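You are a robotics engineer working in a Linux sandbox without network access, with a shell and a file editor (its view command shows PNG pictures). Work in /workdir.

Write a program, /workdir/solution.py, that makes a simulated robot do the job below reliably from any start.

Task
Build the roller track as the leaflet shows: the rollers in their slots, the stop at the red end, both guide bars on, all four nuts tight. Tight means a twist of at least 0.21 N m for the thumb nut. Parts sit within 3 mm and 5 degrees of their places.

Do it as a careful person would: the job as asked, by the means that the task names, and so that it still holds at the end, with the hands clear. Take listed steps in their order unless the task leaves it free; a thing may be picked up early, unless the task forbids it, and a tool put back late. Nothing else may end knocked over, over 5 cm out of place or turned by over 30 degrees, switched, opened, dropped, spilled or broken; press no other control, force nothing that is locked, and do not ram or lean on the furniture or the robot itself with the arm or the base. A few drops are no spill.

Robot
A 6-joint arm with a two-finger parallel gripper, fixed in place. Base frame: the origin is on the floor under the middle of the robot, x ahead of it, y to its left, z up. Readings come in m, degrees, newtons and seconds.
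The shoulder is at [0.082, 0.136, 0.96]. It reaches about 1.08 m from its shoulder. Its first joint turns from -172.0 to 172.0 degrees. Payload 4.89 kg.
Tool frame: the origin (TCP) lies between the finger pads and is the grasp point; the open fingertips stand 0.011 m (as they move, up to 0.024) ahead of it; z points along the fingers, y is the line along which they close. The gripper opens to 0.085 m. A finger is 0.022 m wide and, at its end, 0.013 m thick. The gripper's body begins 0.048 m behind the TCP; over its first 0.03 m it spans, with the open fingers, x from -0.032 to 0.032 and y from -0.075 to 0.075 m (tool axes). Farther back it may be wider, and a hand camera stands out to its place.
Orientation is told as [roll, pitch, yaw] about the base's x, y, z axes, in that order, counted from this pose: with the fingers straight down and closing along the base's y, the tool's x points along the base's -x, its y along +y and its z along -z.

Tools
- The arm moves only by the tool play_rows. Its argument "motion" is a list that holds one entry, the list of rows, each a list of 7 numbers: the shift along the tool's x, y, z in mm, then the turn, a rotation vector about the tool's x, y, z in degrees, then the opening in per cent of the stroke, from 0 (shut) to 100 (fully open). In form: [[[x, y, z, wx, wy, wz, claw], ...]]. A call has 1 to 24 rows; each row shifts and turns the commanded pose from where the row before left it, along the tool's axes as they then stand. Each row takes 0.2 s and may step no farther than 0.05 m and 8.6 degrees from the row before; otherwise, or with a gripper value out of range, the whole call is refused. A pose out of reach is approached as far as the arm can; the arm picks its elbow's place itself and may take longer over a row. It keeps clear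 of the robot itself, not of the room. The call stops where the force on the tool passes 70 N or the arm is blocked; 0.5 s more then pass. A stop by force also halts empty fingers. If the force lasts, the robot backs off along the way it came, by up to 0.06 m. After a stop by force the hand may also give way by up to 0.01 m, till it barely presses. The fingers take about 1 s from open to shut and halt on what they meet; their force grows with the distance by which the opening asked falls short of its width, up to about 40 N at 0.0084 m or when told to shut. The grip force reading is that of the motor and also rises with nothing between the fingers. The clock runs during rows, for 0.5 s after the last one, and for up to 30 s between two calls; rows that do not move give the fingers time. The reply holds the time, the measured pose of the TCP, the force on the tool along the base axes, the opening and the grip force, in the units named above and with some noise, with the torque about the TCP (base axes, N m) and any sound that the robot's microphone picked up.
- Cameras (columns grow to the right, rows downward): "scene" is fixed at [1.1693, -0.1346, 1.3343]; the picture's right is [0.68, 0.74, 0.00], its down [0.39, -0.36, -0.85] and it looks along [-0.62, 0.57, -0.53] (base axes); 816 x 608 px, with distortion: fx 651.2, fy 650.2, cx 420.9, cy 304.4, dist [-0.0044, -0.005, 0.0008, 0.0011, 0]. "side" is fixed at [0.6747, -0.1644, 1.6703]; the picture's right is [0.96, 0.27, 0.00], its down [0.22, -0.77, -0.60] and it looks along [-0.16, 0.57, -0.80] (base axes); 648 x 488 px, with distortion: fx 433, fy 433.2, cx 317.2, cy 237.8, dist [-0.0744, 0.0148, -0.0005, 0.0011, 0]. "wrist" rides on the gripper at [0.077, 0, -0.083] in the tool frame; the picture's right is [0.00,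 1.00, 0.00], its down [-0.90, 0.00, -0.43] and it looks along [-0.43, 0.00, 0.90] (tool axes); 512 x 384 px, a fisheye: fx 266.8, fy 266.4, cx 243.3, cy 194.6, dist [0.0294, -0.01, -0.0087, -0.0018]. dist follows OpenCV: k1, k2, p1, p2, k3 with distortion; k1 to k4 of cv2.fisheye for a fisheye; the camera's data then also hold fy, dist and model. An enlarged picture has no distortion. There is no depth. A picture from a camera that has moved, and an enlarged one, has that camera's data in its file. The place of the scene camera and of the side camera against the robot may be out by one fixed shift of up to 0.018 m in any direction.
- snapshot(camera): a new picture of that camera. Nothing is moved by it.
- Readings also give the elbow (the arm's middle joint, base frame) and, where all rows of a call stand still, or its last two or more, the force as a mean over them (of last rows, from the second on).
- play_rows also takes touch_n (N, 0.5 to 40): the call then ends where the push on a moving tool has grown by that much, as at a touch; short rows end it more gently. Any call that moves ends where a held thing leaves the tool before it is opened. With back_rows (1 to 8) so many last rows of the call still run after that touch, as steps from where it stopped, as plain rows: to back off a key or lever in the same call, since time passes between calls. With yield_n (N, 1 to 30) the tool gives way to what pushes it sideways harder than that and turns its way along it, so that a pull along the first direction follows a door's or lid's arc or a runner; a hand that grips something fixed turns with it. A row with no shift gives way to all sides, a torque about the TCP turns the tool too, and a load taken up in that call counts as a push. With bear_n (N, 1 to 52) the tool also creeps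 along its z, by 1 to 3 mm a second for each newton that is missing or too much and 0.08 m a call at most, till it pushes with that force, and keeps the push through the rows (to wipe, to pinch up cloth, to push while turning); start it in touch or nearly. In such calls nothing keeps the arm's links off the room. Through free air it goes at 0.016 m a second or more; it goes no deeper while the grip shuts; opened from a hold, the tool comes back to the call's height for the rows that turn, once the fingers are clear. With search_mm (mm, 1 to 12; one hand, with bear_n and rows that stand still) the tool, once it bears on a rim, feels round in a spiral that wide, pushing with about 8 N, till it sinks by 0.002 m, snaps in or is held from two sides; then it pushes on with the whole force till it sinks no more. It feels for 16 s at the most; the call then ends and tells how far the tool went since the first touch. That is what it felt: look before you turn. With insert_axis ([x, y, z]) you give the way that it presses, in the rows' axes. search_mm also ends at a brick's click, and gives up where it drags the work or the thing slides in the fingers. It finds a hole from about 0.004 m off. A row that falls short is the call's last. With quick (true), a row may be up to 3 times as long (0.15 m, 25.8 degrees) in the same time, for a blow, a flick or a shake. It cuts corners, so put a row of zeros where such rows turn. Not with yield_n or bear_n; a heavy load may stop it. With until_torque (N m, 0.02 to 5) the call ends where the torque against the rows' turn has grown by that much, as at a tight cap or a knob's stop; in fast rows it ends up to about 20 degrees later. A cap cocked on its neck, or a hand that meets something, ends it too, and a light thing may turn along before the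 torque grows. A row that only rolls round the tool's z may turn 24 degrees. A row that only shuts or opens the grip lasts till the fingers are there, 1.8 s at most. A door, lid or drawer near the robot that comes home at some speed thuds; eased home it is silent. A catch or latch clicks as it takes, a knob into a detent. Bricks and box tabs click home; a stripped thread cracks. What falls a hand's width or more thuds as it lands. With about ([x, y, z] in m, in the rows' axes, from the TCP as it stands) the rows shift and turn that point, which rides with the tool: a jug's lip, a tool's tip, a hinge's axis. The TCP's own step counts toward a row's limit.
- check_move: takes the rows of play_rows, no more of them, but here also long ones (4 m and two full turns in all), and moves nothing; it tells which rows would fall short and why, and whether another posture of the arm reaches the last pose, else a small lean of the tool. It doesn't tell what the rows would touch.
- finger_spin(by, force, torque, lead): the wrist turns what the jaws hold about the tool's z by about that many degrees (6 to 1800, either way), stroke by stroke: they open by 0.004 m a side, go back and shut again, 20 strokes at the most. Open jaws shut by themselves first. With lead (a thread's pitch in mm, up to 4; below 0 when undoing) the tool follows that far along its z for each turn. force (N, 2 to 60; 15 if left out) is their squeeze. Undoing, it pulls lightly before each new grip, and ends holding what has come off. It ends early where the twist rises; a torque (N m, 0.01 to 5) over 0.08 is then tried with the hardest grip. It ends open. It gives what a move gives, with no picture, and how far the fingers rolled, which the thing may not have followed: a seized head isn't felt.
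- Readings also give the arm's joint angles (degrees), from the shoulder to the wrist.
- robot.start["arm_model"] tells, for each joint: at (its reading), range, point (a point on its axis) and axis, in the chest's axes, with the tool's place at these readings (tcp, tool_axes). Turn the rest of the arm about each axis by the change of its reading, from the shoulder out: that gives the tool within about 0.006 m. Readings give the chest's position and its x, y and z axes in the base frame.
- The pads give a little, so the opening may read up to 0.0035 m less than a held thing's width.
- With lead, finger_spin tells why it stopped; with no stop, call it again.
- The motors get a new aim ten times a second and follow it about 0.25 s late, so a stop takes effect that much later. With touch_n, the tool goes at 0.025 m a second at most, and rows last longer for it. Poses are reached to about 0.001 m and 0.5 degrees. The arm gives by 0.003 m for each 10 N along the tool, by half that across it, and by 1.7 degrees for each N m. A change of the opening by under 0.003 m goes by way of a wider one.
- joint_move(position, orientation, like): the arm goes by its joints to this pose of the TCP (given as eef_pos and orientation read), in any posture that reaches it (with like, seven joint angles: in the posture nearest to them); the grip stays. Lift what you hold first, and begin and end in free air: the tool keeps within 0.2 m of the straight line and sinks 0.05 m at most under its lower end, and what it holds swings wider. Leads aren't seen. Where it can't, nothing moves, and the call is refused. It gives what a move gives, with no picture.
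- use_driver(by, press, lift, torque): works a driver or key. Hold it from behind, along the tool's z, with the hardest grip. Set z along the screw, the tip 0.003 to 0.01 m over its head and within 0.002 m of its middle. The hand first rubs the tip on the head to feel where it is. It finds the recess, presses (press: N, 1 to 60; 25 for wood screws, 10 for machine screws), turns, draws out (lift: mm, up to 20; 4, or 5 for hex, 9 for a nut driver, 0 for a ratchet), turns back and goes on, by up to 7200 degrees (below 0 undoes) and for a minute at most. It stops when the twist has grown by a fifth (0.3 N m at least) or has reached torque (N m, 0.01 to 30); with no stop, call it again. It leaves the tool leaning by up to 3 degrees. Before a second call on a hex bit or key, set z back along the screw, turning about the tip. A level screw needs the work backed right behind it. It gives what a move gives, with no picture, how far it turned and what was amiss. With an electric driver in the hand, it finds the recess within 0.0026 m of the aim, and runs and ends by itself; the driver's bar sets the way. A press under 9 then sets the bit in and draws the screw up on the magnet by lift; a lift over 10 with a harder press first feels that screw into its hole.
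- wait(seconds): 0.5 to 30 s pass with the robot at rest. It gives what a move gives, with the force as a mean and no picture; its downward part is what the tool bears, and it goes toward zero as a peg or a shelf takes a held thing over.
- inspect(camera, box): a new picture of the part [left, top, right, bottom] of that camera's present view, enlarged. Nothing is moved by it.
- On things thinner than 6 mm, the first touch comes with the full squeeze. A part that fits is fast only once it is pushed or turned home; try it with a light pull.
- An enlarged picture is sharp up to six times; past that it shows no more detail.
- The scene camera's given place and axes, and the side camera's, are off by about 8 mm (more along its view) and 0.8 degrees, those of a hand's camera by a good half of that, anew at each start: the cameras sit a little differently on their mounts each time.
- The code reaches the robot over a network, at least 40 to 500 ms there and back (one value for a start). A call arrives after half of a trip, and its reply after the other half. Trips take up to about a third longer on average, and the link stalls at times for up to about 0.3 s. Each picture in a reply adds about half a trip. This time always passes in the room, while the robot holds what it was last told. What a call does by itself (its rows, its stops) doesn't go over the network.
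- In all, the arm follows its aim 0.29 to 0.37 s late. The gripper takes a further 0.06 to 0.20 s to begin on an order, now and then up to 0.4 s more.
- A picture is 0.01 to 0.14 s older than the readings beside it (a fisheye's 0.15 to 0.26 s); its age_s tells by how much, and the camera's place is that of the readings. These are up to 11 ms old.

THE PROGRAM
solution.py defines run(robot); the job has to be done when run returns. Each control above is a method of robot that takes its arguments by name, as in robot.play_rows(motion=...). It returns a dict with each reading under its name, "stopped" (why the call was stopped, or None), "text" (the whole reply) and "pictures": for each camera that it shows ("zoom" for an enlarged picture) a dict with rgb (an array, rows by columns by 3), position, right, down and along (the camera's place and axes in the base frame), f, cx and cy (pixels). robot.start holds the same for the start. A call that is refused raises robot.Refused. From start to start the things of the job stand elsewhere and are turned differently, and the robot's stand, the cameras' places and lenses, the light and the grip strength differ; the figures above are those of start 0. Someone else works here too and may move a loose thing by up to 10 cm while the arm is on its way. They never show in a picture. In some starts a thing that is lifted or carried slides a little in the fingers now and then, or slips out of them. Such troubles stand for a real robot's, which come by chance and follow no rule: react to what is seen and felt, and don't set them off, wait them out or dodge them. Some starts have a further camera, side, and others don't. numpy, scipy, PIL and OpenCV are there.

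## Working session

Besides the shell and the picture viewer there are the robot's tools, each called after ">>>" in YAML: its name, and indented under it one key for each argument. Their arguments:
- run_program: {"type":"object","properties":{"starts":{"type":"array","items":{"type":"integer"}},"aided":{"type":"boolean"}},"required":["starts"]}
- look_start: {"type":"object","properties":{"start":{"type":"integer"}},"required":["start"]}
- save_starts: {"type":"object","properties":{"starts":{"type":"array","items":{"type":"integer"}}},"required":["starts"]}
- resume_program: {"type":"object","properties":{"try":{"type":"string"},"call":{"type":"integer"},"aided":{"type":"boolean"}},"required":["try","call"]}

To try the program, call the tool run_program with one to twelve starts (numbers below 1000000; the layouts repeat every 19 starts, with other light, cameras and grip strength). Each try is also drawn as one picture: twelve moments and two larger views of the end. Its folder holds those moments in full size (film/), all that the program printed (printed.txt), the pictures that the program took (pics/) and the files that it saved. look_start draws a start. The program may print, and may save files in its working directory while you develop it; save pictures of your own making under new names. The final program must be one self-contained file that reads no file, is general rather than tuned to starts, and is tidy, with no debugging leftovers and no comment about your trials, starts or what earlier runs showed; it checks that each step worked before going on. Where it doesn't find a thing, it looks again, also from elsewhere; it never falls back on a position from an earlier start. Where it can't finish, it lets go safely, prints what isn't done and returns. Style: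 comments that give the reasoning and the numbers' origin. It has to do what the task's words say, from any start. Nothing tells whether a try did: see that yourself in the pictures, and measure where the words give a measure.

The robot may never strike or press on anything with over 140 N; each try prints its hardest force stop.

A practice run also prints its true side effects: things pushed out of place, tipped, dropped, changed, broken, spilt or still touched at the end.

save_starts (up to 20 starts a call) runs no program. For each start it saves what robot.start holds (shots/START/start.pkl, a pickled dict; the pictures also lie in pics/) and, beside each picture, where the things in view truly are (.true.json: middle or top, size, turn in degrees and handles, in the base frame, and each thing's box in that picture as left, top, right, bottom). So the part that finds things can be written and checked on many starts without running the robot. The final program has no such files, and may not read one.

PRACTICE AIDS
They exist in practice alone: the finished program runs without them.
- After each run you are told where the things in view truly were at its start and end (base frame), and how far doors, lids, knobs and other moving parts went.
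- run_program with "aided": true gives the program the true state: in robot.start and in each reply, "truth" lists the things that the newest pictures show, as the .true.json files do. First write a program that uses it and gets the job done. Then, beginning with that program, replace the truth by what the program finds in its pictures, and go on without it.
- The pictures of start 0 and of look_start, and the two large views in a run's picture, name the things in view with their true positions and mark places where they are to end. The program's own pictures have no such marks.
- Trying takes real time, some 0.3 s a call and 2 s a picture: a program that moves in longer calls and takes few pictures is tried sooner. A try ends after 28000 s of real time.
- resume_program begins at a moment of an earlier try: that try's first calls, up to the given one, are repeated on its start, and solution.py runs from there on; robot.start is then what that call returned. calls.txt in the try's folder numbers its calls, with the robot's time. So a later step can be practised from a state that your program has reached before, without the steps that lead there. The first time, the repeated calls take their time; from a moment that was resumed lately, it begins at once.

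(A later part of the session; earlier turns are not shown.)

View /workdir/view/a.png

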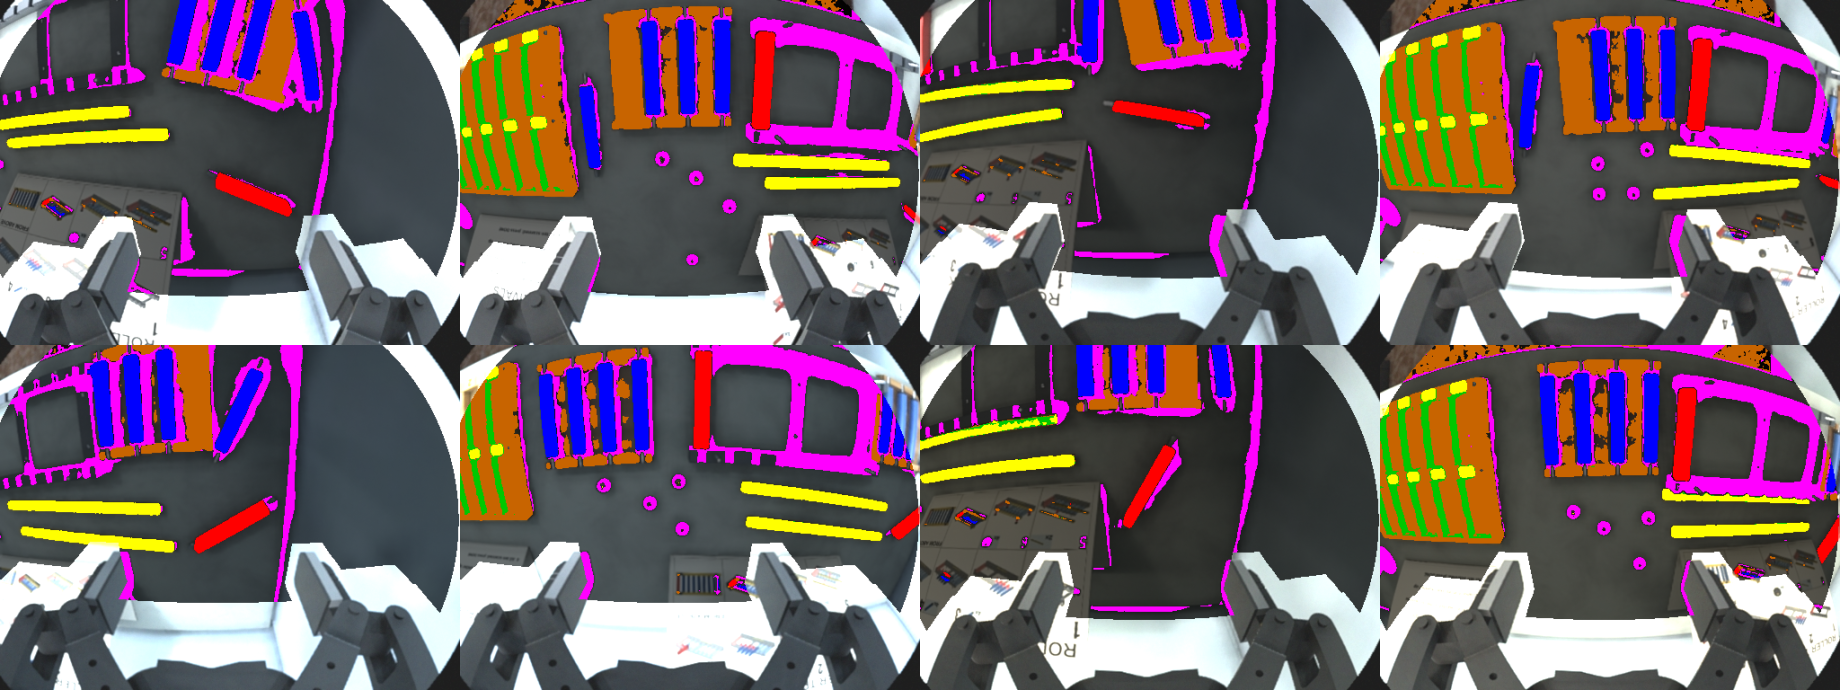

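```bash
cd /workdir && ls -la . src dev && cat build.sh && cat src/00_head.py
```

```text
.:
total 76
drwxr-xr-x 10 agent agent  4096 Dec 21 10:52 .
drwxr-xr-x 22 root  root   4096 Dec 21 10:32 ..
drwxr-xr-x  2 agent agent  4096 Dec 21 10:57 __pycache__
-rwxr-xr-x  1 agent agent   286 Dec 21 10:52 build.sh
drwxr-xr-x  2 agent agent  4096 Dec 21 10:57 dev
drwxr-xr-x  2 agent agent  4096 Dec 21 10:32 pics
drwxr-xr-x 26 agent agent  4096 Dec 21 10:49 runs
drwxr-xr-x 21 agent agent  4096 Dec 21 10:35 shots
-rw-r--r--  1 agent agent 21873 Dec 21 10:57 solution.py
drwxr-xr-x  2 agent agent  4096 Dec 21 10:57 src
drwxr-xr-x  3 agent agent  4096 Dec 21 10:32 start0
drwxr-xr-x  2 agent agent  4096 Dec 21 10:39 view

dev:
total 68
drwxr-xr-x  2 agent agent 4096 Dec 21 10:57 .
drwxr-xr-x 10 agent agent 4096 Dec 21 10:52 ..
-rw-r--r--  1 agent agent 3288 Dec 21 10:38 base.py
-rw-r--r--  1 agent agent  807 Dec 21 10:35 mont.py
-rw-r--r--  1 agent agent  575 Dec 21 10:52 off.py
-rw-r--r--  1 agent agent  873 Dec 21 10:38 p1.py
-rw-r--r--  1 agent agent 1726 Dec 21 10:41 p2.py
-rw-r--r--  1 agent agent  369 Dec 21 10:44 p3.py
-rw-r--r--  1 agent agent  908 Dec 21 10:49 p4.py
-rw-r--r--  1 agent agent 1438 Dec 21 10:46 survey_view.py
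-rw-r--r--  1 agent agent  727 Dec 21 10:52 t1.py
-rw-r--r--  1 agent agent  494 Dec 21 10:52 t2.py
-rw-r--r--  1 agent agent 2432 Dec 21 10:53 t3.py
-rw-r--r--  1 agent agent 1211 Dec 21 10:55 t4.py
-rw-r--r--  1 agent agent 2303 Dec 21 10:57 t5.py
-rw-r--r--  1 agent agent 1096 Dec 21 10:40 tri.py
-rw-r--r--  1 agent agent  757 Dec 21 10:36 truth.py

src:
total 40
drwxr-xr-x  2 agent agent 4096 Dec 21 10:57 .
drwxr-xr-x 10 agent agent 4096 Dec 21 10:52 ..
-rw-r--r--  1 agent agent 4925 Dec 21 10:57 00_head.py
-rw-r--r--  1 agent agent 5227 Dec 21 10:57 10_camera.py
-rw-r--r--  1 agent agent 6002 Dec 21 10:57 25_parts.py
-rw-r--r--  1 agent agent 5713 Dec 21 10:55 30_frame.py
#!/bin/bash
# usage: build.sh [probe.py]  -> solution.py
cd /workdir
python3 - "$@" <<'P'
import glob,sys
parts=[open(f).read().strip('\n') for f in sorted(glob.glob('src/*.py'))+sys.argv[1:]]
open('solution.py','w').write('\n\n\n'.join(parts)+'\n')
P
python3 -m py_compile solution.py
"""Builds the roller track: eight rollers, the end stop, two guide bars, four thumb nuts.

The wrist camera is first calibrated on the track's frame, which also gives the frame's place.
Each part is then found, looked at again just before the grasp, measured once more in the
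hand, set in by touch, and checked in a picture. Lengths are in m, angles in degrees.
"""
import itertools
from functools import cached_property

import cv2
import numpy as np
from scipy import ndimage
from scipy.optimize import least_squares
from scipy.spatial.transform import Rotation

MM = 0.001
UP = np.array([0.0, 0.0, 1.0])
BENCH_HEIGHT = 0.74  # a standard bench; only the first guess of the calibration

# The frame, measured in close pictures. Its axes: origin on the bench under its middle,
# x toward the red end, z up.
SLOT_X = np.arange(-4, 5) * 45 * MM  # eight roller slots, then the stop's
SLOT_FLOOR = 32 * MM
RAIL_Y, RAIL_HALF_WIDTH, RAIL_HALF_LENGTH, RAIL_TOP = 91 * MM, 11 * MM, 200 * MM, 45 * MM
STUD_X, STUD_TOP = 157.5 * MM, 74 * MM
CROSS_PIECES = [(-170 * MM, 15 * MM, 5.5 * MM), (0.0, 15 * MM, 5.5 * MM),  # x, half width, top
                (180 * MM, 12 * MM, SLOT_FLOOR)]  # the last is the red one


class Failure(Exception):
    """A step cannot be finished."""


# ---------------------------------------------------------------------------- geometry

def unit(vector):
    return vector / np.maximum(np.linalg.norm(vector, axis=-1, keepdims=True), 1e-12)


def wrap(angle):
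    return (angle + 180.0) % 360.0 - 180.0


def turn(axis, angle):
    return Rotation.from_rotvec(np.asarray(axis, float) * angle, degrees=True).as_matrix()


def heading(vector):
    return np.degrees(np.arctan2(vector[1], vector[0]))


def level(angle):
    """The level unit vector with this heading."""
    return turn(UP, angle)[:, 0]


def swing(start, end):
    """The rotation vector of the shortest turn from one direction to another."""
    axis = np.cross(start, end)
    return unit(axis) * np.degrees(np.arctan2(np.linalg.norm(axis), np.dot(start, end)))


def soften(misses, scale):
    """Misses whose squares grow only slowly beyond scale, so that stray points count little."""
    return np.sign(misses) * scale * np.sqrt(np.log1p((misses / scale) ** 2))


class Pose:
    """A place p and axes R (as columns); it maps its own coordinates to the outer ones."""

    def __init__(self, p, R):
        self.p, self.R = np.array(p, float), np.array(R, float)

    def __call__(self, points):
        return np.asarray(points, float) @ self.R.T + self.p

    def __matmul__(self, other):
        return Pose(self(other.p), self.R @ other.R)

    def inverse(self):
        return Pose(-self.R.T @ self.p, self.R.T)

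    def local(self, points):
        return (np.asarray(points, float) - self.p) @ self.R

    def shifted(self, shift):
        return Pose(self.p + shift, self.R)

    def raised(self, height):
        return self.shifted(height * UP)

    def nudged(self, step):
        """Shifted (mm) and turned (degrees) along its own axes."""
        return self @ Pose(np.asarray(step[:3]) * MM, turn(step[3:], 1.0))


ORIGIN = Pose([0, 0, 0], np.eye(3))
FINGERS_DOWN = np.diag([-1.0, 1.0, -1.0])


def tool_axes(yaw, lean=(0.0, 0.0, 0.0)):
    """Fingers down and the camera looking toward yaw, then leaned by a rotation vector."""
    return turn(lean, 1.0) @ turn(UP, yaw) @ FINGERS_DOWN


def lean_toward(direction, angle):
    """The lean that swings the fingertips toward this heading."""
    return np.cross(-UP, level(direction)) * angle


def box(xs, ys, zs):
    return np.array(list(itertools.product(xs, ys, zs)), float)


def cylinder(radius, half_length, axis):
    """Two rings of points; the axis is x (0) or z (2)."""
    rings = [[radius * np.cos(a), radius * np.sin(a), z] for z in (-half_length, half_length)
             for a in np.arange(32) * np.pi / 16]
    return np.roll(rings, 1 if axis == 0 else 0, axis=1)


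# ---------------------------------------------------------------------------- the hand

FULL_OPENING = 85.6 * MM
FINGER_HALF_WIDTH, FINGER_THICKNESS = 11 * MM, 13 * MM


def tip_reach(opening):
    """How far the fingertips stand ahead of the TCP, found by touching the bench."""
    return np.interp(opening / MM, [0, 15, 30, 43, 60, 85], [23.9, 24.2, 23.6, 22.1, 18.8, 10.8]) * MM


def hand_outline(opening):
    """Convex bodies that cover the hand in the wrist camera's picture, in the tool's axes."""
    inner, tip = opening / 2 / MM, tip_reach(opening) / MM
    finger = box((-12, 12), (inner - 0.5, inner + 15), (tip - 38, tip + 1))
    knuckle = box((-20, 20), (inner - 1, inner + 34), (tip - 50, tip - 32))
    links = np.vstack([box((-20, 20), (inner - 1, 78), (tip - 45,)), box((-20, 20), (5, 78), (-60,))])
    palm = box((-32, 32), (-40, 40), (-60, -47))
    return [body * [1, side, 1] * MM for body in (finger, knuckle, links) for side in (-1, 1)] + [palm * MM]
```

```bash
cd /workdir && cat src/10_camera.py src/25_parts.py src/30_frame.py
```

```text
# ---------------------------------------------------------------------------- pictures

class View:
    """A picture with its camera; the camera's axes are right, down and along."""

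    def __init__(self, picture, tint=(1.0, 1.0, 1.0)):
        self.tint = np.asarray(tint, np.float32)  # the bench's colour, which counts as grey
        self.tool, self.opening = None, 0.0  # the hand, in a picture of the wrist camera
        self.rgb = np.ascontiguousarray(picture["rgb"])
        axes = np.array([picture["right"], picture["down"], picture["along"]], float).T
        self.stated = Pose(picture["position"], Rotation.from_matrix(axes).as_matrix())
        self.camera = self.stated
        self.focal = np.array([picture["f"], picture.get("fy", picture["f"])])
        self.centre = np.array([picture["cx"], picture["cy"]])
        # The fixed cameras only give a first hint, so their slight distortion is ignored.
        self.fisheye = np.array(picture["dist"]) if picture.get("model") == "fisheye" else None
        self.size = np.array(self.rgb.shape[1::-1])

    def _bend(self, angle):
        return angle * (1 + np.polyval([*self.fisheye[::-1], 0.0], angle ** 2))

    def project(self, points, camera=None):
        seen = (camera or self.camera).local(points)
        flat, depth = seen[..., :2], seen[..., 2:]
        if self.fisheye is None:
            return flat / np.maximum(depth, MM) * self.focal + self.centre
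        angle = np.arctan2(np.linalg.norm(flat, axis=-1, keepdims=True), depth)
        return unit(flat) * self._bend(np.minimum(angle, 1.3)) * self.focal + self.centre

    def flatten(self, pixels):
        """Where the pixels' rays meet the plane one unit ahead of the camera."""
        flat = (np.asarray(pixels, float) - self.centre) / self.focal
        if self.fisheye is None:
            return flat
        radius = np.linalg.norm(flat, axis=-1, keepdims=True)
        angle = radius
        for _ in range(6):
            angle = angle + radius - self._bend(angle)
        return unit(flat) * np.tan(np.minimum(angle, 1.3))

    def at_height(self, pixels, height):
        flat = self.flatten(pixels)
        rays = np.concatenate([flat, np.ones_like(flat[..., :1])], axis=-1) @ self.camera.R.T
        drop = np.minimum(rays[..., 2:], -0.05)  # rays to the horizon end far away
        return self.camera.p + rays * (height - self.camera.p[2]) / drop

    def inside(self, pixels, margin=2):
        return np.all((pixels >= margin) & (pixels <= self.size - 1 - margin), axis=-1)

    @cached_property
    def balanced(self):
        return cv2.GaussianBlur(self.rgb.astype(np.float32), (0, 0), 0.7) / self.tint

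    @cached_property
    def hidden(self):
        """Where the hand or the lens's rim covers the picture."""
        mask = np.zeros(self.size[::-1], np.uint8)
        if self.fisheye is not None:
            rows, columns = np.indices(mask.shape)
            mask[np.hypot(columns - self.centre[0], rows - self.centre[1]) > self.focal[0]] = 1
        if self.tool is not None:
            for corners in hand_outline(self.opening):
                self.paint(mask, self.tool(corners))
        return mask > 0

    @cached_property
    def colours(self):
        """Masks by the ratios of red and blue to green, which shade and brightness don't alter."""
        red, green, blue = np.moveaxis(np.log(self.balanced + 6), 2, 0)  # 6 calms dark pixels
        warm, cool = red - green, blue - green
        light = self.balanced.max(axis=2)
        bench = np.percentile(light[~self.hidden], 70)
        masks = {"blue": cool - warm > 0.42,
                 "red": warm + 0.6 * cool > 0.45,
                 "yellow": (cool < -0.4) & (warm < -0.29 * cool),
                 "wood": (warm > 0.16) & (cool < -0.15),
                 "pine": (warm > 0.16) & (cool < -0.5),
                 "dark": (light < 0.55 * bench) & (np.hypot(warm, cool) < 0.25)}
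        for name in ("wood", "pine"):
            masks[name] &= ~masks["yellow"] & ~masks["red"]
        return {name: mask & ~self.hidden for name, mask in masks.items()}

    def paint(self, mask, corners, value=1):
        """Fills the picture of the convex body with these corners."""
        pixels = np.clip(self.project(corners), -4000, 4000)
        if self.fisheye is not None:  # straight edges bend, so follow them in steps
            ring = corners[cv2.convexHull(pixels.astype(np.float32), returnPoints=False)[:, 0]]
            pixels = self.project(np.linspace(ring, np.roll(ring, -1, axis=0), 9, axis=1))
            cv2.fillPoly(mask, [np.round(pixels.reshape(-1, 2)).astype(np.int32)], value)
        else:
            cv2.fillConvexPoly(mask, cv2.convexHull(np.round(pixels).astype(np.int32)), value)
        return mask

    def cover(self, corners):
        return self.paint(np.zeros(self.size[::-1], np.uint8), corners) > 0


def sample(image, pixels):
    """The image's values at a 2-D array of pixels, interpolated; 0 outside."""
    pixels = np.clip(pixels, -9, 9999).astype(np.float32)
    return cv2.remap(image, pixels[..., 0], pixels[..., 1], cv2.INTER_LINEAR)


def widened(mask, pixels):
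    return cv2.dilate(mask.astype(np.uint8), np.ones((2 * pixels + 1,) * 2, np.uint8)) > 0
# ---------------------------------------------------------------------------- the parts

class Kind:
    """A kind of part: the coloured convex body that pictures show, x along it and z up."""

    def __init__(self, name, colour, body):
        self.name, self.colour, self.body = name, colour, body
        self.half = body.max(axis=0)


ROLLER = Kind("roller", "blue", cylinder(12.3 * MM, 70 * MM, 0))  # without its black end caps
STOP = Kind("end stop", "red", box((-76, 76), (-8, 8), (-21, 21)) * MM)  # without its tabs
BAR = Kind("guide bar", "yellow", box((-200, 200), (-10, 10), (-8, 8)) * MM)
NUT = Kind("thumb nut", "dark", cylinder(13.3 * MM, 9 * MM, 2))  # midway between ribs and body


def strips(view, colour, height, length, width):
    """Straight strips of this colour, taken to lie at this height, with the share seen of each."""
    labels, count = ndimage.label(view.colours[colour])
    found = []
    for label in np.flatnonzero(np.bincount(labels.ravel())[1:] > 120) + 1:
        pixels = np.argwhere(labels == label)[:, ::-1]
        points = view.at_height(pixels[::1 + len(pixels) // 3000], height)[:, :2]
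        points = points[np.linalg.norm(points - view.camera.p[:2], axis=1) < 2.5]
        enough = max(40, len(points) // 6)
        while len(points) > enough:  # parts that touch make one patch: peel them off in turn
            best = np.zeros(len(points), bool)
            for angle in range(0, 180, 2):
                across = points @ level(angle)[:2]
                order = np.sort(across)
                start = order[np.argmax(np.searchsorted(order, order + width) - np.arange(len(order)))]
                if np.sum((across >= start) & (across < start + width)) > best.sum():
                    best = (across >= start) & (across < start + width)
            middle = points[best].mean(axis=0)
            axis = np.linalg.svd(points[best] - middle, full_matrices=False)[2][0]
            along, across = (points - middle) @ axis, (points - middle) @ [-axis[1], axis[0]]
            low, high = np.percentile(along[best], [0.3, 99.7])
            if 0.4 * length < high - low < 1.5 * length and across[best].std() > 3.5 * MM:
                middle += axis * (low + high) / 2
                found.append((Pose([*middle, height], turn(UP, heading(axis))), (high - low) / length))
            points = points[~best & (np.abs(across) > 0.7 * width)]
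    return found


def outline_points(view, kind, pose):
    """Points on the rim of the part's colour near where it should be, to a fraction of a pixel."""
    mask = view.colours[kind.colour]
    labels, _ = ndimage.label(mask)
    touched = np.bincount(labels[view.cover(pose(kind.body))], minlength=1)
    touched[0] = 0
    mask = ndimage.binary_fill_holes(np.isin(labels, np.flatnonzero(touched > 0.1 * touched.max())))
    rim = mask & ~ndimage.binary_erosion(mask, border_value=1) & ~widened(view.hidden, 4)
    rim &= view.cover(pose(kind.body + np.sign(kind.body) * [30 * MM, 10 * MM, 5 * MM]))
    pixels = np.argwhere(rim)[:, ::-1].astype(float)
    pixels = pixels[view.inside(pixels, 5)]
    pixels = pixels[::1 + len(pixels) // 500]
    if len(pixels) < 20:
        return np.zeros((0, 2))
    # A mask's rim depends on the colours beside it; the steepest change across it does not.
    soft = cv2.GaussianBlur(mask.astype(np.float32), (0, 0), 2.0)
    outward = -unit(sample(np.dstack(np.gradient(soft)[::-1]), pixels[None])[0])
    steps = np.arange(-2.5, 4.1, 0.5)
    profile = sample(view.balanced, pixels[:, None] + outward[:, None] * steps[:, None])
    change = np.linalg.norm(np.gradient(profile, axis=1), axis=2)
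    weight = np.maximum(change - 0.7 * change.max(axis=1, keepdims=True), 0) + 1e-6
    return pixels + outward * (weight @ steps / weight.sum(axis=1))[:, None]


def outline_misses(view, flat, corners):
    """How far (mm) the rays through the flattened points pass outside a convex body."""
    seen = view.camera.local(corners)
    ring = cv2.convexHull((seen[:, :2] / np.maximum(seen[:, 2:], 5 * MM)).astype(np.float32),
                          returnPoints=False)[:, 0]
    start = seen[ring]
    normals = unit(np.cross(np.roll(start, -1, axis=0), start))  # of the planes through the rim
    rays = unit(np.column_stack([flat, np.ones(len(flat))]))
    return np.max(rays @ normals.T, axis=1) * np.linalg.norm(seen.mean(axis=0)) / MM


def fit_part(kind, views, guess, spread):
    """The pose whose outline lies on the part's in all the views, or None where none does.

    spread says how far (mm, degrees) the part may be from the guess along its own axes.
    """
    def misses(step, scale):
        corners = guess.nudged(step)(kind.body)
        # A view's points share their errors, so each view counts as about ten measurements.
        found = [soften(outline_misses(view, flat, corners), scale) * np.sqrt(10 / len(flat))
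                 for view, flat in outlines]
        return np.concatenate(found + [0.2 * step / spread])

    outlines = [(view, view.flatten(outline_points(view, kind, guess))) for view in views]
    if min(len(flat) for _, flat in outlines) < 20:
        return None
    # Only the ends tell the place along the part, and only from near by: try a range first.
    slides = [np.array([x, 0, 0, 0, 0, 0.0]) for x in np.linspace(-2, 2, 17) * spread[0]]
    fits = []
    for step in sorted(slides, key=lambda step: np.sum(misses(step, 3.0)[:-6] ** 2))[:2]:
        for scale in (3.0, 1.0, 0.4):
            result = least_squares(misses, step, args=(scale,), max_nfev=25, x_scale=spread)
            step = result.x
        fits.append((result.cost, len(fits), step))
    pose = guess.nudged(min(fits)[2])
    for view, flat in outlines:
        place = view.cover(pose(kind.body)) & ~view.hidden
        on_outline = np.mean(np.abs(outline_misses(view, flat, pose(kind.body))) < 1.5)
        if place.sum() < 100 or view.colours[kind.colour][place].mean() < 0.6 or on_outline < 0.5:
            return None
    return pose
# ---------------------------------------------------------------------------- the frame

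def frame_boxes():
    """The frame's top faces as (x from, x to, y from, y to, height)."""
    mouth = 6 * MM  # half a slot's width at the top of its chamfers
    starts = [-RAIL_HALF_LENGTH, *(SLOT_X + mouth)]
    ends = [*(SLOT_X - mouth), RAIL_HALF_LENGTH]
    inner = RAIL_Y - RAIL_HALF_WIDTH
    teeth = [(x0, x1, y - RAIL_HALF_WIDTH, y + RAIL_HALF_WIDTH, RAIL_TOP)
             for y in (-RAIL_Y, RAIL_Y) for x0, x1 in zip(starts, ends)]
    return teeth, [(x - half, x + half, -inner, inner, top) for x, half, top in CROSS_PIECES]


def frame_edges():
    """Points on the top edges that can stand dark against the bench, with outward normals."""
    teeth, crosses = frame_boxes()
    points = [([x, y, top], [0, side, 0]) for x0, x1, y0, y1, top in teeth
              for y, side in ((y0, -1), (y1, 1)) for x in np.linspace(x0, x1, 6)[1:-1]]
    points += [([x, y, top], [side, 0, 0]) for x0, x1, y0, y1, top in crosses
               for x, side in ((x0, -1), (x1, 1)) for y in np.linspace(y0, y1, 26)[2:-2]]
    return np.array([p for p, _ in points]), np.array([n for _, n in points], float)


def match_edges(view, frame, reach):
    """For each edge point that is an outline in this view, the nearby step from dark to light.

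    Gives the points in the frame's axes, the pixels found and the edges' normals there.
    """
    points, normals = frame_edges()
    outline = np.sum((points - frame.local(view.camera.p)) * normals, axis=1) > 2 * MM
    points, normals = points[outline], normals[outline]
    pixels = view.project(frame(points))
    along = unit(view.project(frame(points + np.cross(UP, normals) * MM)) - pixels)
    across = along[:, ::-1] * [1, -1]
    outward = view.project(frame(points + normals * MM)) - pixels
    across *= np.sign(np.sum(across * outward, axis=1))[:, None]
    span = max(3, int(reach * view.focal[0] / np.linalg.norm(view.camera.p - frame.p)))
    steps = np.arange(-span, span + 1)
    green = cv2.GaussianBlur(view.rgb[..., 1].astype(np.float32), (0, 0), 1.0)  # red is dark here
    lines = pixels[:, None] + across[:, None] * steps[:, None]
    profile = sample(green, lines)
    slope = np.gradient(profile, axis=1)
    peak = np.argmax(slope[:, 1:-1] * np.exp(-(steps[1:-1] / span) ** 2), axis=1) + 1
    rows = np.arange(len(points))
    before, top, after = (slope[rows, peak + k] for k in (-1, 0, 1))
    offset = steps[peak] + 0.5 * (after - before) / np.maximum(2 * top - before - after, 1e-3)
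    good = (top > 0.07 * profile[rows, peak]) & (top > 3) & (top >= np.maximum(before, after))
    good &= view.inside(lines[:, 0]) & view.inside(lines[:, -1])
    return points[good], (pixels + across * offset[:, None])[good], across[good]


def calibrate(views, frame, height_known):
    """Fits the frame's place and the wrist camera's mounting error to the frame's edges.

    Gives the frame, the camera's true pose within its stated one, and how many edge points
    agree to 0.3 mm. Views that are turned against each other tell the two apart.
    """
    def unpack(x):
        return frame.nudged([*x[:3], 0, 0, x[3]]), ORIGIN.nudged(x[4:10])

    def misses(x):
        place, mount = unpack(x)
        found = []
        for view, (points, pixels, normals) in zip(views, matches):
            miss = np.sum((view.project(place(points), view.stated @ mount) - pixels) * normals, 1)
            distance = np.linalg.norm(place(points) - view.stated.p, axis=1)
            found.append((miss + x[10]) / view.focal[0] * distance / MM)  # blur fattens dark things
        return np.concatenate(found)

    # The mounting is good to about 5 mm and half a degree, which holds it where views don't.
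    spread = np.array([99, 99, 0.01 if height_known else 99, 99, 5, 5, 5, 0.5, 0.5, 0.5, 0.3])
    x = np.zeros(11)
    for reach in (14, 9, 5, 2.5, 1.5):
        place, mount = unpack(x)
        for view in views:
            view.camera = view.stated @ mount
        matches = [match_edges(view, place, reach * MM) for view in views]
        x = least_squares(lambda x: np.concatenate([soften(misses(x), reach / 8), 0.2 * x / spread]),
                          x, max_nfev=40).x
    place, mount = unpack(x)
    for view in views:
        view.camera = view.stated @ mount
    return place, mount, int(np.sum(np.abs(misses(x)) < 0.3))


def spot_frame(view):
    """The frame's rough place in one picture from above, or None.

    Any red strip may be its cross piece; the right one has two dark rails running from it.
    """
    teeth, crosses = frame_boxes()
    rails = np.array([[[(x0 + x1) / 2, (y0 + y1) / 2, top] for x0, x1, y0, y1, top in teeth]])
    bays = np.array([[[x, y, 0.0] for x in (-0.11, -0.06, 0.06, 0.11) for y in (-0.04, 0.04)]])
    light = view.rgb.max(axis=2).astype(np.float32)
    best, best_score = None, 0.7
    for strip, _ in strips(view, "red", BENCH_HEIGHT + SLOT_FLOOR, 2 * crosses[-1][3], 24 * MM):
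        for side in (-90, 90):
            for step in itertools.product((-8, 0, 8), [0], [0], [0], [0], np.arange(-6, 7)):
                R = turn(UP, heading(strip.R[:, 0]) + side)
                frame = (Pose([*strip.p[:2], BENCH_HEIGHT], R).nudged(step)
                         .nudged([-CROSS_PIECES[-1][0] / MM, 0, 0, 0, 0, 0]))
                pixels = view.project(frame(rails))
                bench = np.median(sample(light, view.project(frame(bays))))
                dark = (sample(light, pixels) < 0.65 * bench) & view.inside(pixels)
                score = dark.mean() - 1e-3 * np.abs(step).sum()
                if score > best_score:
                    best, best_score = frame, score
    return best
```

```bash
cd /workdir && for f in dev/off.py dev/mont.py dev/truth.py dev/base.py dev/t5.py dev/tri.py; do echo "#### $f"; cat $f; done; nproc; free -g
```

```text
#### dev/off.py
import sys,glob,json,importlib
sys.path.insert(0,'/workdir');sys.path.insert(0,'/workdir/dev')
import solution as S
from solution import *
from mont import mont
np.set_printoptions(precision=4,suppress=True,linewidth=160)
def pic(f):
    c=json.load(open(f[:-4]+'.json' if f.endswith('.png') else f));c['rgb']=cv2.imread(f.rsplit('.',1)[0]+'.png')[...,::-1].copy();return c
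def views(d,pat='*'):
    out=[]
    for f in sorted(glob.glob(glob.glob('/workdir/runs/'+d)[0]+'/pics/'+pat+'.json')):
        v=View(pic(f));v.name=f.split('/')[-1][:-5];out.append(v)
    return out
#### dev/mont.py
import cv2,numpy as np,sys
def mont(files,cols,scale=1.0,labels=None):
    ims=[cv2.imread(f) if isinstance(f,str) else f for f in files]
    h=max(i.shape[0] for i in ims);w=max(i.shape[1] for i in ims)
    h=int(h*scale);w=int(w*scale)
    rows=(len(ims)+cols-1)//cols
    out=np.zeros((rows*h,cols*w,3),np.uint8)
    for k,i in enumerate(ims):
        i=cv2.resize(i,(int(i.shape[1]*scale),int(i.shape[0]*scale)),interpolation=cv2.INTER_AREA if scale<1 else cv2.INTER_CUBIC)
        if labels: cv2.putText(i,str(labels[k]),(5,20),0,0.7,(0,255,255),2)
        out[(k//cols)*h:(k//cols)*h+i.shape[0],(k%cols)*w:(k%cols)*w+i.shape[1]]=i
    return out
if __name__=='__main__':
    cv2.imwrite(sys.argv[1],mont(sys.argv[4:],int(sys.argv[2]),float(sys.argv[3]),[f.split('/')[-1][:-4] for f in sys.argv[4:]]))
#### dev/truth.py
import json,glob
def truth(i):
    out={}
    for f in glob.glob(f'/workdir/shots/{i}/pics/*.true.json'):
        for t in json.load(open(f))['things']:
            out[(t['name'],tuple(t.get('centre',t.get('top'))))]=t
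    return [out[k] for k in sorted(out)]
if __name__=='__main__':
    for i in range(19):
        print('==',i)
        for t in truth(i):
            if t['name']=='track roller' and t['tilt']==0 and abs(t['centre'][2]-0.766)<0.002: 
                print('  r',t['centre'][:2],t['yaw'],end=';');continue
            print('\n  ',{k:v for k,v in t.items() if k not in('box',)} if t['name'] not in('thumb nut','guide bar','end stop','track roller','roller holder') else (t['name'],t['centre'],t['yaw'],t['tilt']),end='')
        print()
#### dev/base.py
import numpy as np, pickle, cv2
from scipy.spatial.transform import Rotation as Rot
DOWN=np.diag([-1.,1.,-1.])
def Rrpy(o): return Rot.from_euler('xyz',o,degrees=True).as_matrix()@DOWN
def Ryaw(y,tilt=0): return Rrpy([0,0,y])@Rot.from_euler('y',tilt,degrees=True).as_matrix()
class Arm:
    def __init__(s,robot):
        s.r=robot; s.last=robot.start; s.g=100; s.log=[]
    @property
    def p(s): return np.array(s.last['eef_pos'])
    @property
    def R(s): return Rrpy(s.last['orientation'])
    def rows(s,rows,**k):
        for i in range(0,len(rows),24):
            s.last=s.r.play_rows(motion=[[list(map(float,r)) for r in rows[i:i+24]]],**k)
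            if s.last['stopped']: break
        l=s.last
        print('t',l['time_s'],l['eef_pos'],l['orientation'],'F',l['contact_force'],'T',l['ft_torque'],'g',l['grip_width'],l['finger_force'],l['stopped'] or '',{k:v for k,v in l.items() if k not in('stopped','text','time_s','eef_pos','orientation','contact_force','ft_torque','grip_width','finger_force','joint angles','elbow',"joints allow a turn about the tool's z of",'chest position','chest axes','truth','pictures')})
        return s.last
    def go(s,p=None,R=None,g=None,step=0.045,hold=0,**k):
        p0,R0=s.p,s.R
        p=p0 if p is None else np.array(p,float); R=R0 if R is None else R
        if g is not None: s.g=g
        w=Rot.from_matrix(R0.T@R).as_rotvec()
        n=max(1,int(np.ceil(max(np.linalg.norm(p-p0)/step,np.degrees(np.linalg.norm(w))/8.4))))
        rows=[]
        for i in range(n):
            Ri=R0@Rot.from_rotvec(w*i/n).as_matrix()
            rows.append([*(Ri.T@(p-p0)/n*1000),*np.degrees(w/n),s.g])
        rows+=[[0,0,0,0,0,0,s.g]]*hold
        return s.rows(rows,**k)
    def grip(s,g):
        s.g=g; return s.rows([[0,0,0,0,0,0,g]])
    def snap(s,c='wrist'):
        p=s.r.snapshot(camera=c)['pictures'][c]; s.log.append((dict(s.last,pictures=None),p,c)); return p
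    def zoom(s,box,c='wrist'):
        p=s.r.inspect(camera=c,box=[int(b) for b in box])['pictures']['zoom']; s.log.append((dict(s.last,pictures=None),p,c)); return p
    def zoom_at(s,P,half,c='wrist'):
        cam=dict(s.r.start['pictures'][c])
        if c=='wrist':
            R0=Rrpy(s.r.start['orientation']);p0=np.array(s.r.start['eef_pos'])
            M=s.R@R0.T
            cam['position']=s.p+M@(cam['position']-p0)
            for k in('right','down','along'): cam[k]=M@cam[k]
        u=proj(cam,np.array([P]))[0]
        H,W=cam['rgb'].shape[:2]
        u=np.clip(u,[half,half],[W-half,H-half])
        return s.zoom([u[0]-half,u[1]-half,u[0]+half,u[1]+half],c)
    def save(s): pickle.dump(s.log,open('log.pkl','wb'))
def proj(c,P):
    Q=(np.asarray(P,float)-c['position'])@np.array([c['right'],c['down'],c['along']]).T
    m=c.get('model');fy=c.get('fy',c['f'])
    if m=='fisheye':
        r=np.hypot(Q[...,0],Q[...,1]);t=np.arctan2(r,Q[...,2]);k=c['dist']
        d=t*(1+k[0]*t**2+k[1]*t**4+k[2]*t**6+k[3]*t**8)/np.maximum(r,1e-9)
        x,y=Q[...,0]*d,Q[...,1]*d
    else:
        x,y=Q[...,0]/Q[...,2],Q[...,1]/Q[...,2]
        if m=='radial':
            k1,k2,p1,p2,k3=c['dist'];r2=x*x+y*y;d=1+k1*r2+k2*r2**2+k3*r2**3
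            x,y=x*d+2*p1*x*y+p2*(r2+2*x*x),y*d+p1*(r2+2*y*y)+2*p2*x*y
    return np.stack([c['f']*x+c['cx'],fy*y+c['cy']],-1)
#### dev/t5.py
from off import *
from truth import truth
import time
def prep(i):
    V=views(f'00[67]_start{i}','*wrist')
    s=__import__('pickle').load(open(f'/workdir/shots/{i}/start.pkl','rb'))
    T=Pose(s['eef_pos'],Rotation.from_euler('xyz',s['orientation'],degrees=True).as_matrix()@FINGERS_DOWN)
    M=V[0].stated.inverse()@T
    for v in V: v.tool=v.stated@M;v.opening=0.0852
    V=V[1:]
    F=spot_frame(V[3]) or spot_frame(V[2])
    if F is None: return V,None
    f,m,k=calibrate(V,F,True)
    bays=np.array([[[x, y, 0.0] for x in (-0.11, -0.06, 0.06, 0.11) for y in (-0.04, 0.04)]])
    t=np.median(sample(V[3].rgb,V[3].project(f(bays)))[0],axis=0);t=t/t[1]
    for v in V:
        v.tint=t.astype(np.float32)
        for a in('balanced','hidden','colours'): v.__dict__.pop(a,None)
    return V,f,F,k
if __name__=='__main__':
  ims=[];E={}
  for i in range(19):
    t0=time.time();V,f,F,k=prep(i)
    print(i,f.p,round(heading(f.R[:,0]),2),(F.p-f.p)[:2]*1000,k,round(time.time()-t0,1),end=' ')
    T=truth(i);n=0;bad=0
    for v in V:
        for K,name,h,w,sp in((ROLLER,'track roller',.02,.03,[8,5,10,.01,5,5]),(STOP,'end stop',.021,.06,[8,5,1,1,1,5]),(BAR,'guide bar',.008,.032,[8,5,1,1,.3,3])):
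            for p,sh in strips(v,K.colour,.74+h,2*K.half[0],w):
                if sh<0.9 or np.linalg.norm(p.p-v.camera.p)>.5: continue
                if K is STOP and abs(f.local(p.p)[0]-.18)<.03 and abs(f.local(p.p)[1])<.03: continue
                q=fit_part(K,[v],p,np.array(sp))
                if q is None: bad+=1;continue
                t=min((t for t in T if t['name']==name),key=lambda t:np.linalg.norm(t['centre']-q.p))
                e=(q.p-t['centre'])*1000
                if np.linalg.norm(e)<30: E.setdefault(name,[]).append(e);n+=1
                else: print('X',name,f.local(q.p).round(2),end=' ')
    print(n,bad)
    if i in(0,6,13,16):
        for v in (V[1],V[4]):
            im=v.rgb[...,::-1]//2
            for c,col in dict(blue=(255,0,0),red=(0,0,255),yellow=(0,255,255),wood=(0,100,200),pine=(0,200,0),dark=(255,0,255)).items(): im[v.colours[c]]=col
            im[v.hidden]=np.clip(v.rgb[...,::-1][v.hidden]*2.0+30,0,255);ims.append(im)
  for n,e in E.items(): print(n,len(e),np.median(e,0),np.std(e,0),np.abs(e).max(0))
  cv2.imwrite('../view/a.png',mont(ims,4,0.9))
#### dev/tri.py
import json,numpy as np,cv2,sys,glob
sys.path.insert(0,'/workdir/dev')
from base import proj
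def load(run,n):
    f=glob.glob(f'/workdir/runs/{run}*/pics/{n:03d}_*.json')[0]
    c=json.load(open(f))
    for k in('position','right','down','along'):c[k]=np.array(c[k])
    c['rgb']=cv2.imread(f[:-4]+'png')[...,::-1].copy()
    return c
def ray(c,u):
    d=(u[0]-c['cx'])/c['f']*c['right']+(u[1]-c['cy'])/c['f']*c['down']+c['along'];return d/np.linalg.norm(d)
def tri(obs):
    A=0;b=0
    for c,u in obs:
        d=ray(c,u);M=np.eye(3)-np.outer(d,d);A=A+M;b=b+M@c['position']
    P=np.linalg.solve(A,b)
    return P,[np.round(proj(c,P)-u,1).tolist() for c,u in obs]
def onz(c,u,z):
    d=ray(c,u);return c['position']+d*(z-c['position'][2])/d[2]
def ortho(c,C,ang,z,w,h,res):
    a=np.radians(ang);u=np.array([np.cos(a),np.sin(a),0]);v=np.array([np.sin(a),-np.cos(a),0])
    X,Y=np.meshgrid((np.arange(w)-w/2)*res,(np.arange(h)-h/2)*res)
    P=np.array([C[0],C[1],z])+X[...,None]*u+Y[...,None]*v
    m=proj(c,P).astype(np.float32)
    return cv2.remap(c['rgb'],m[...,0],m[...,1],cv2.INTER_LINEAR)
2
               total        used        free      shared  buff/cache   available
Mem:               3           0           3           0           0           3
Swap:              0           0           0
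```

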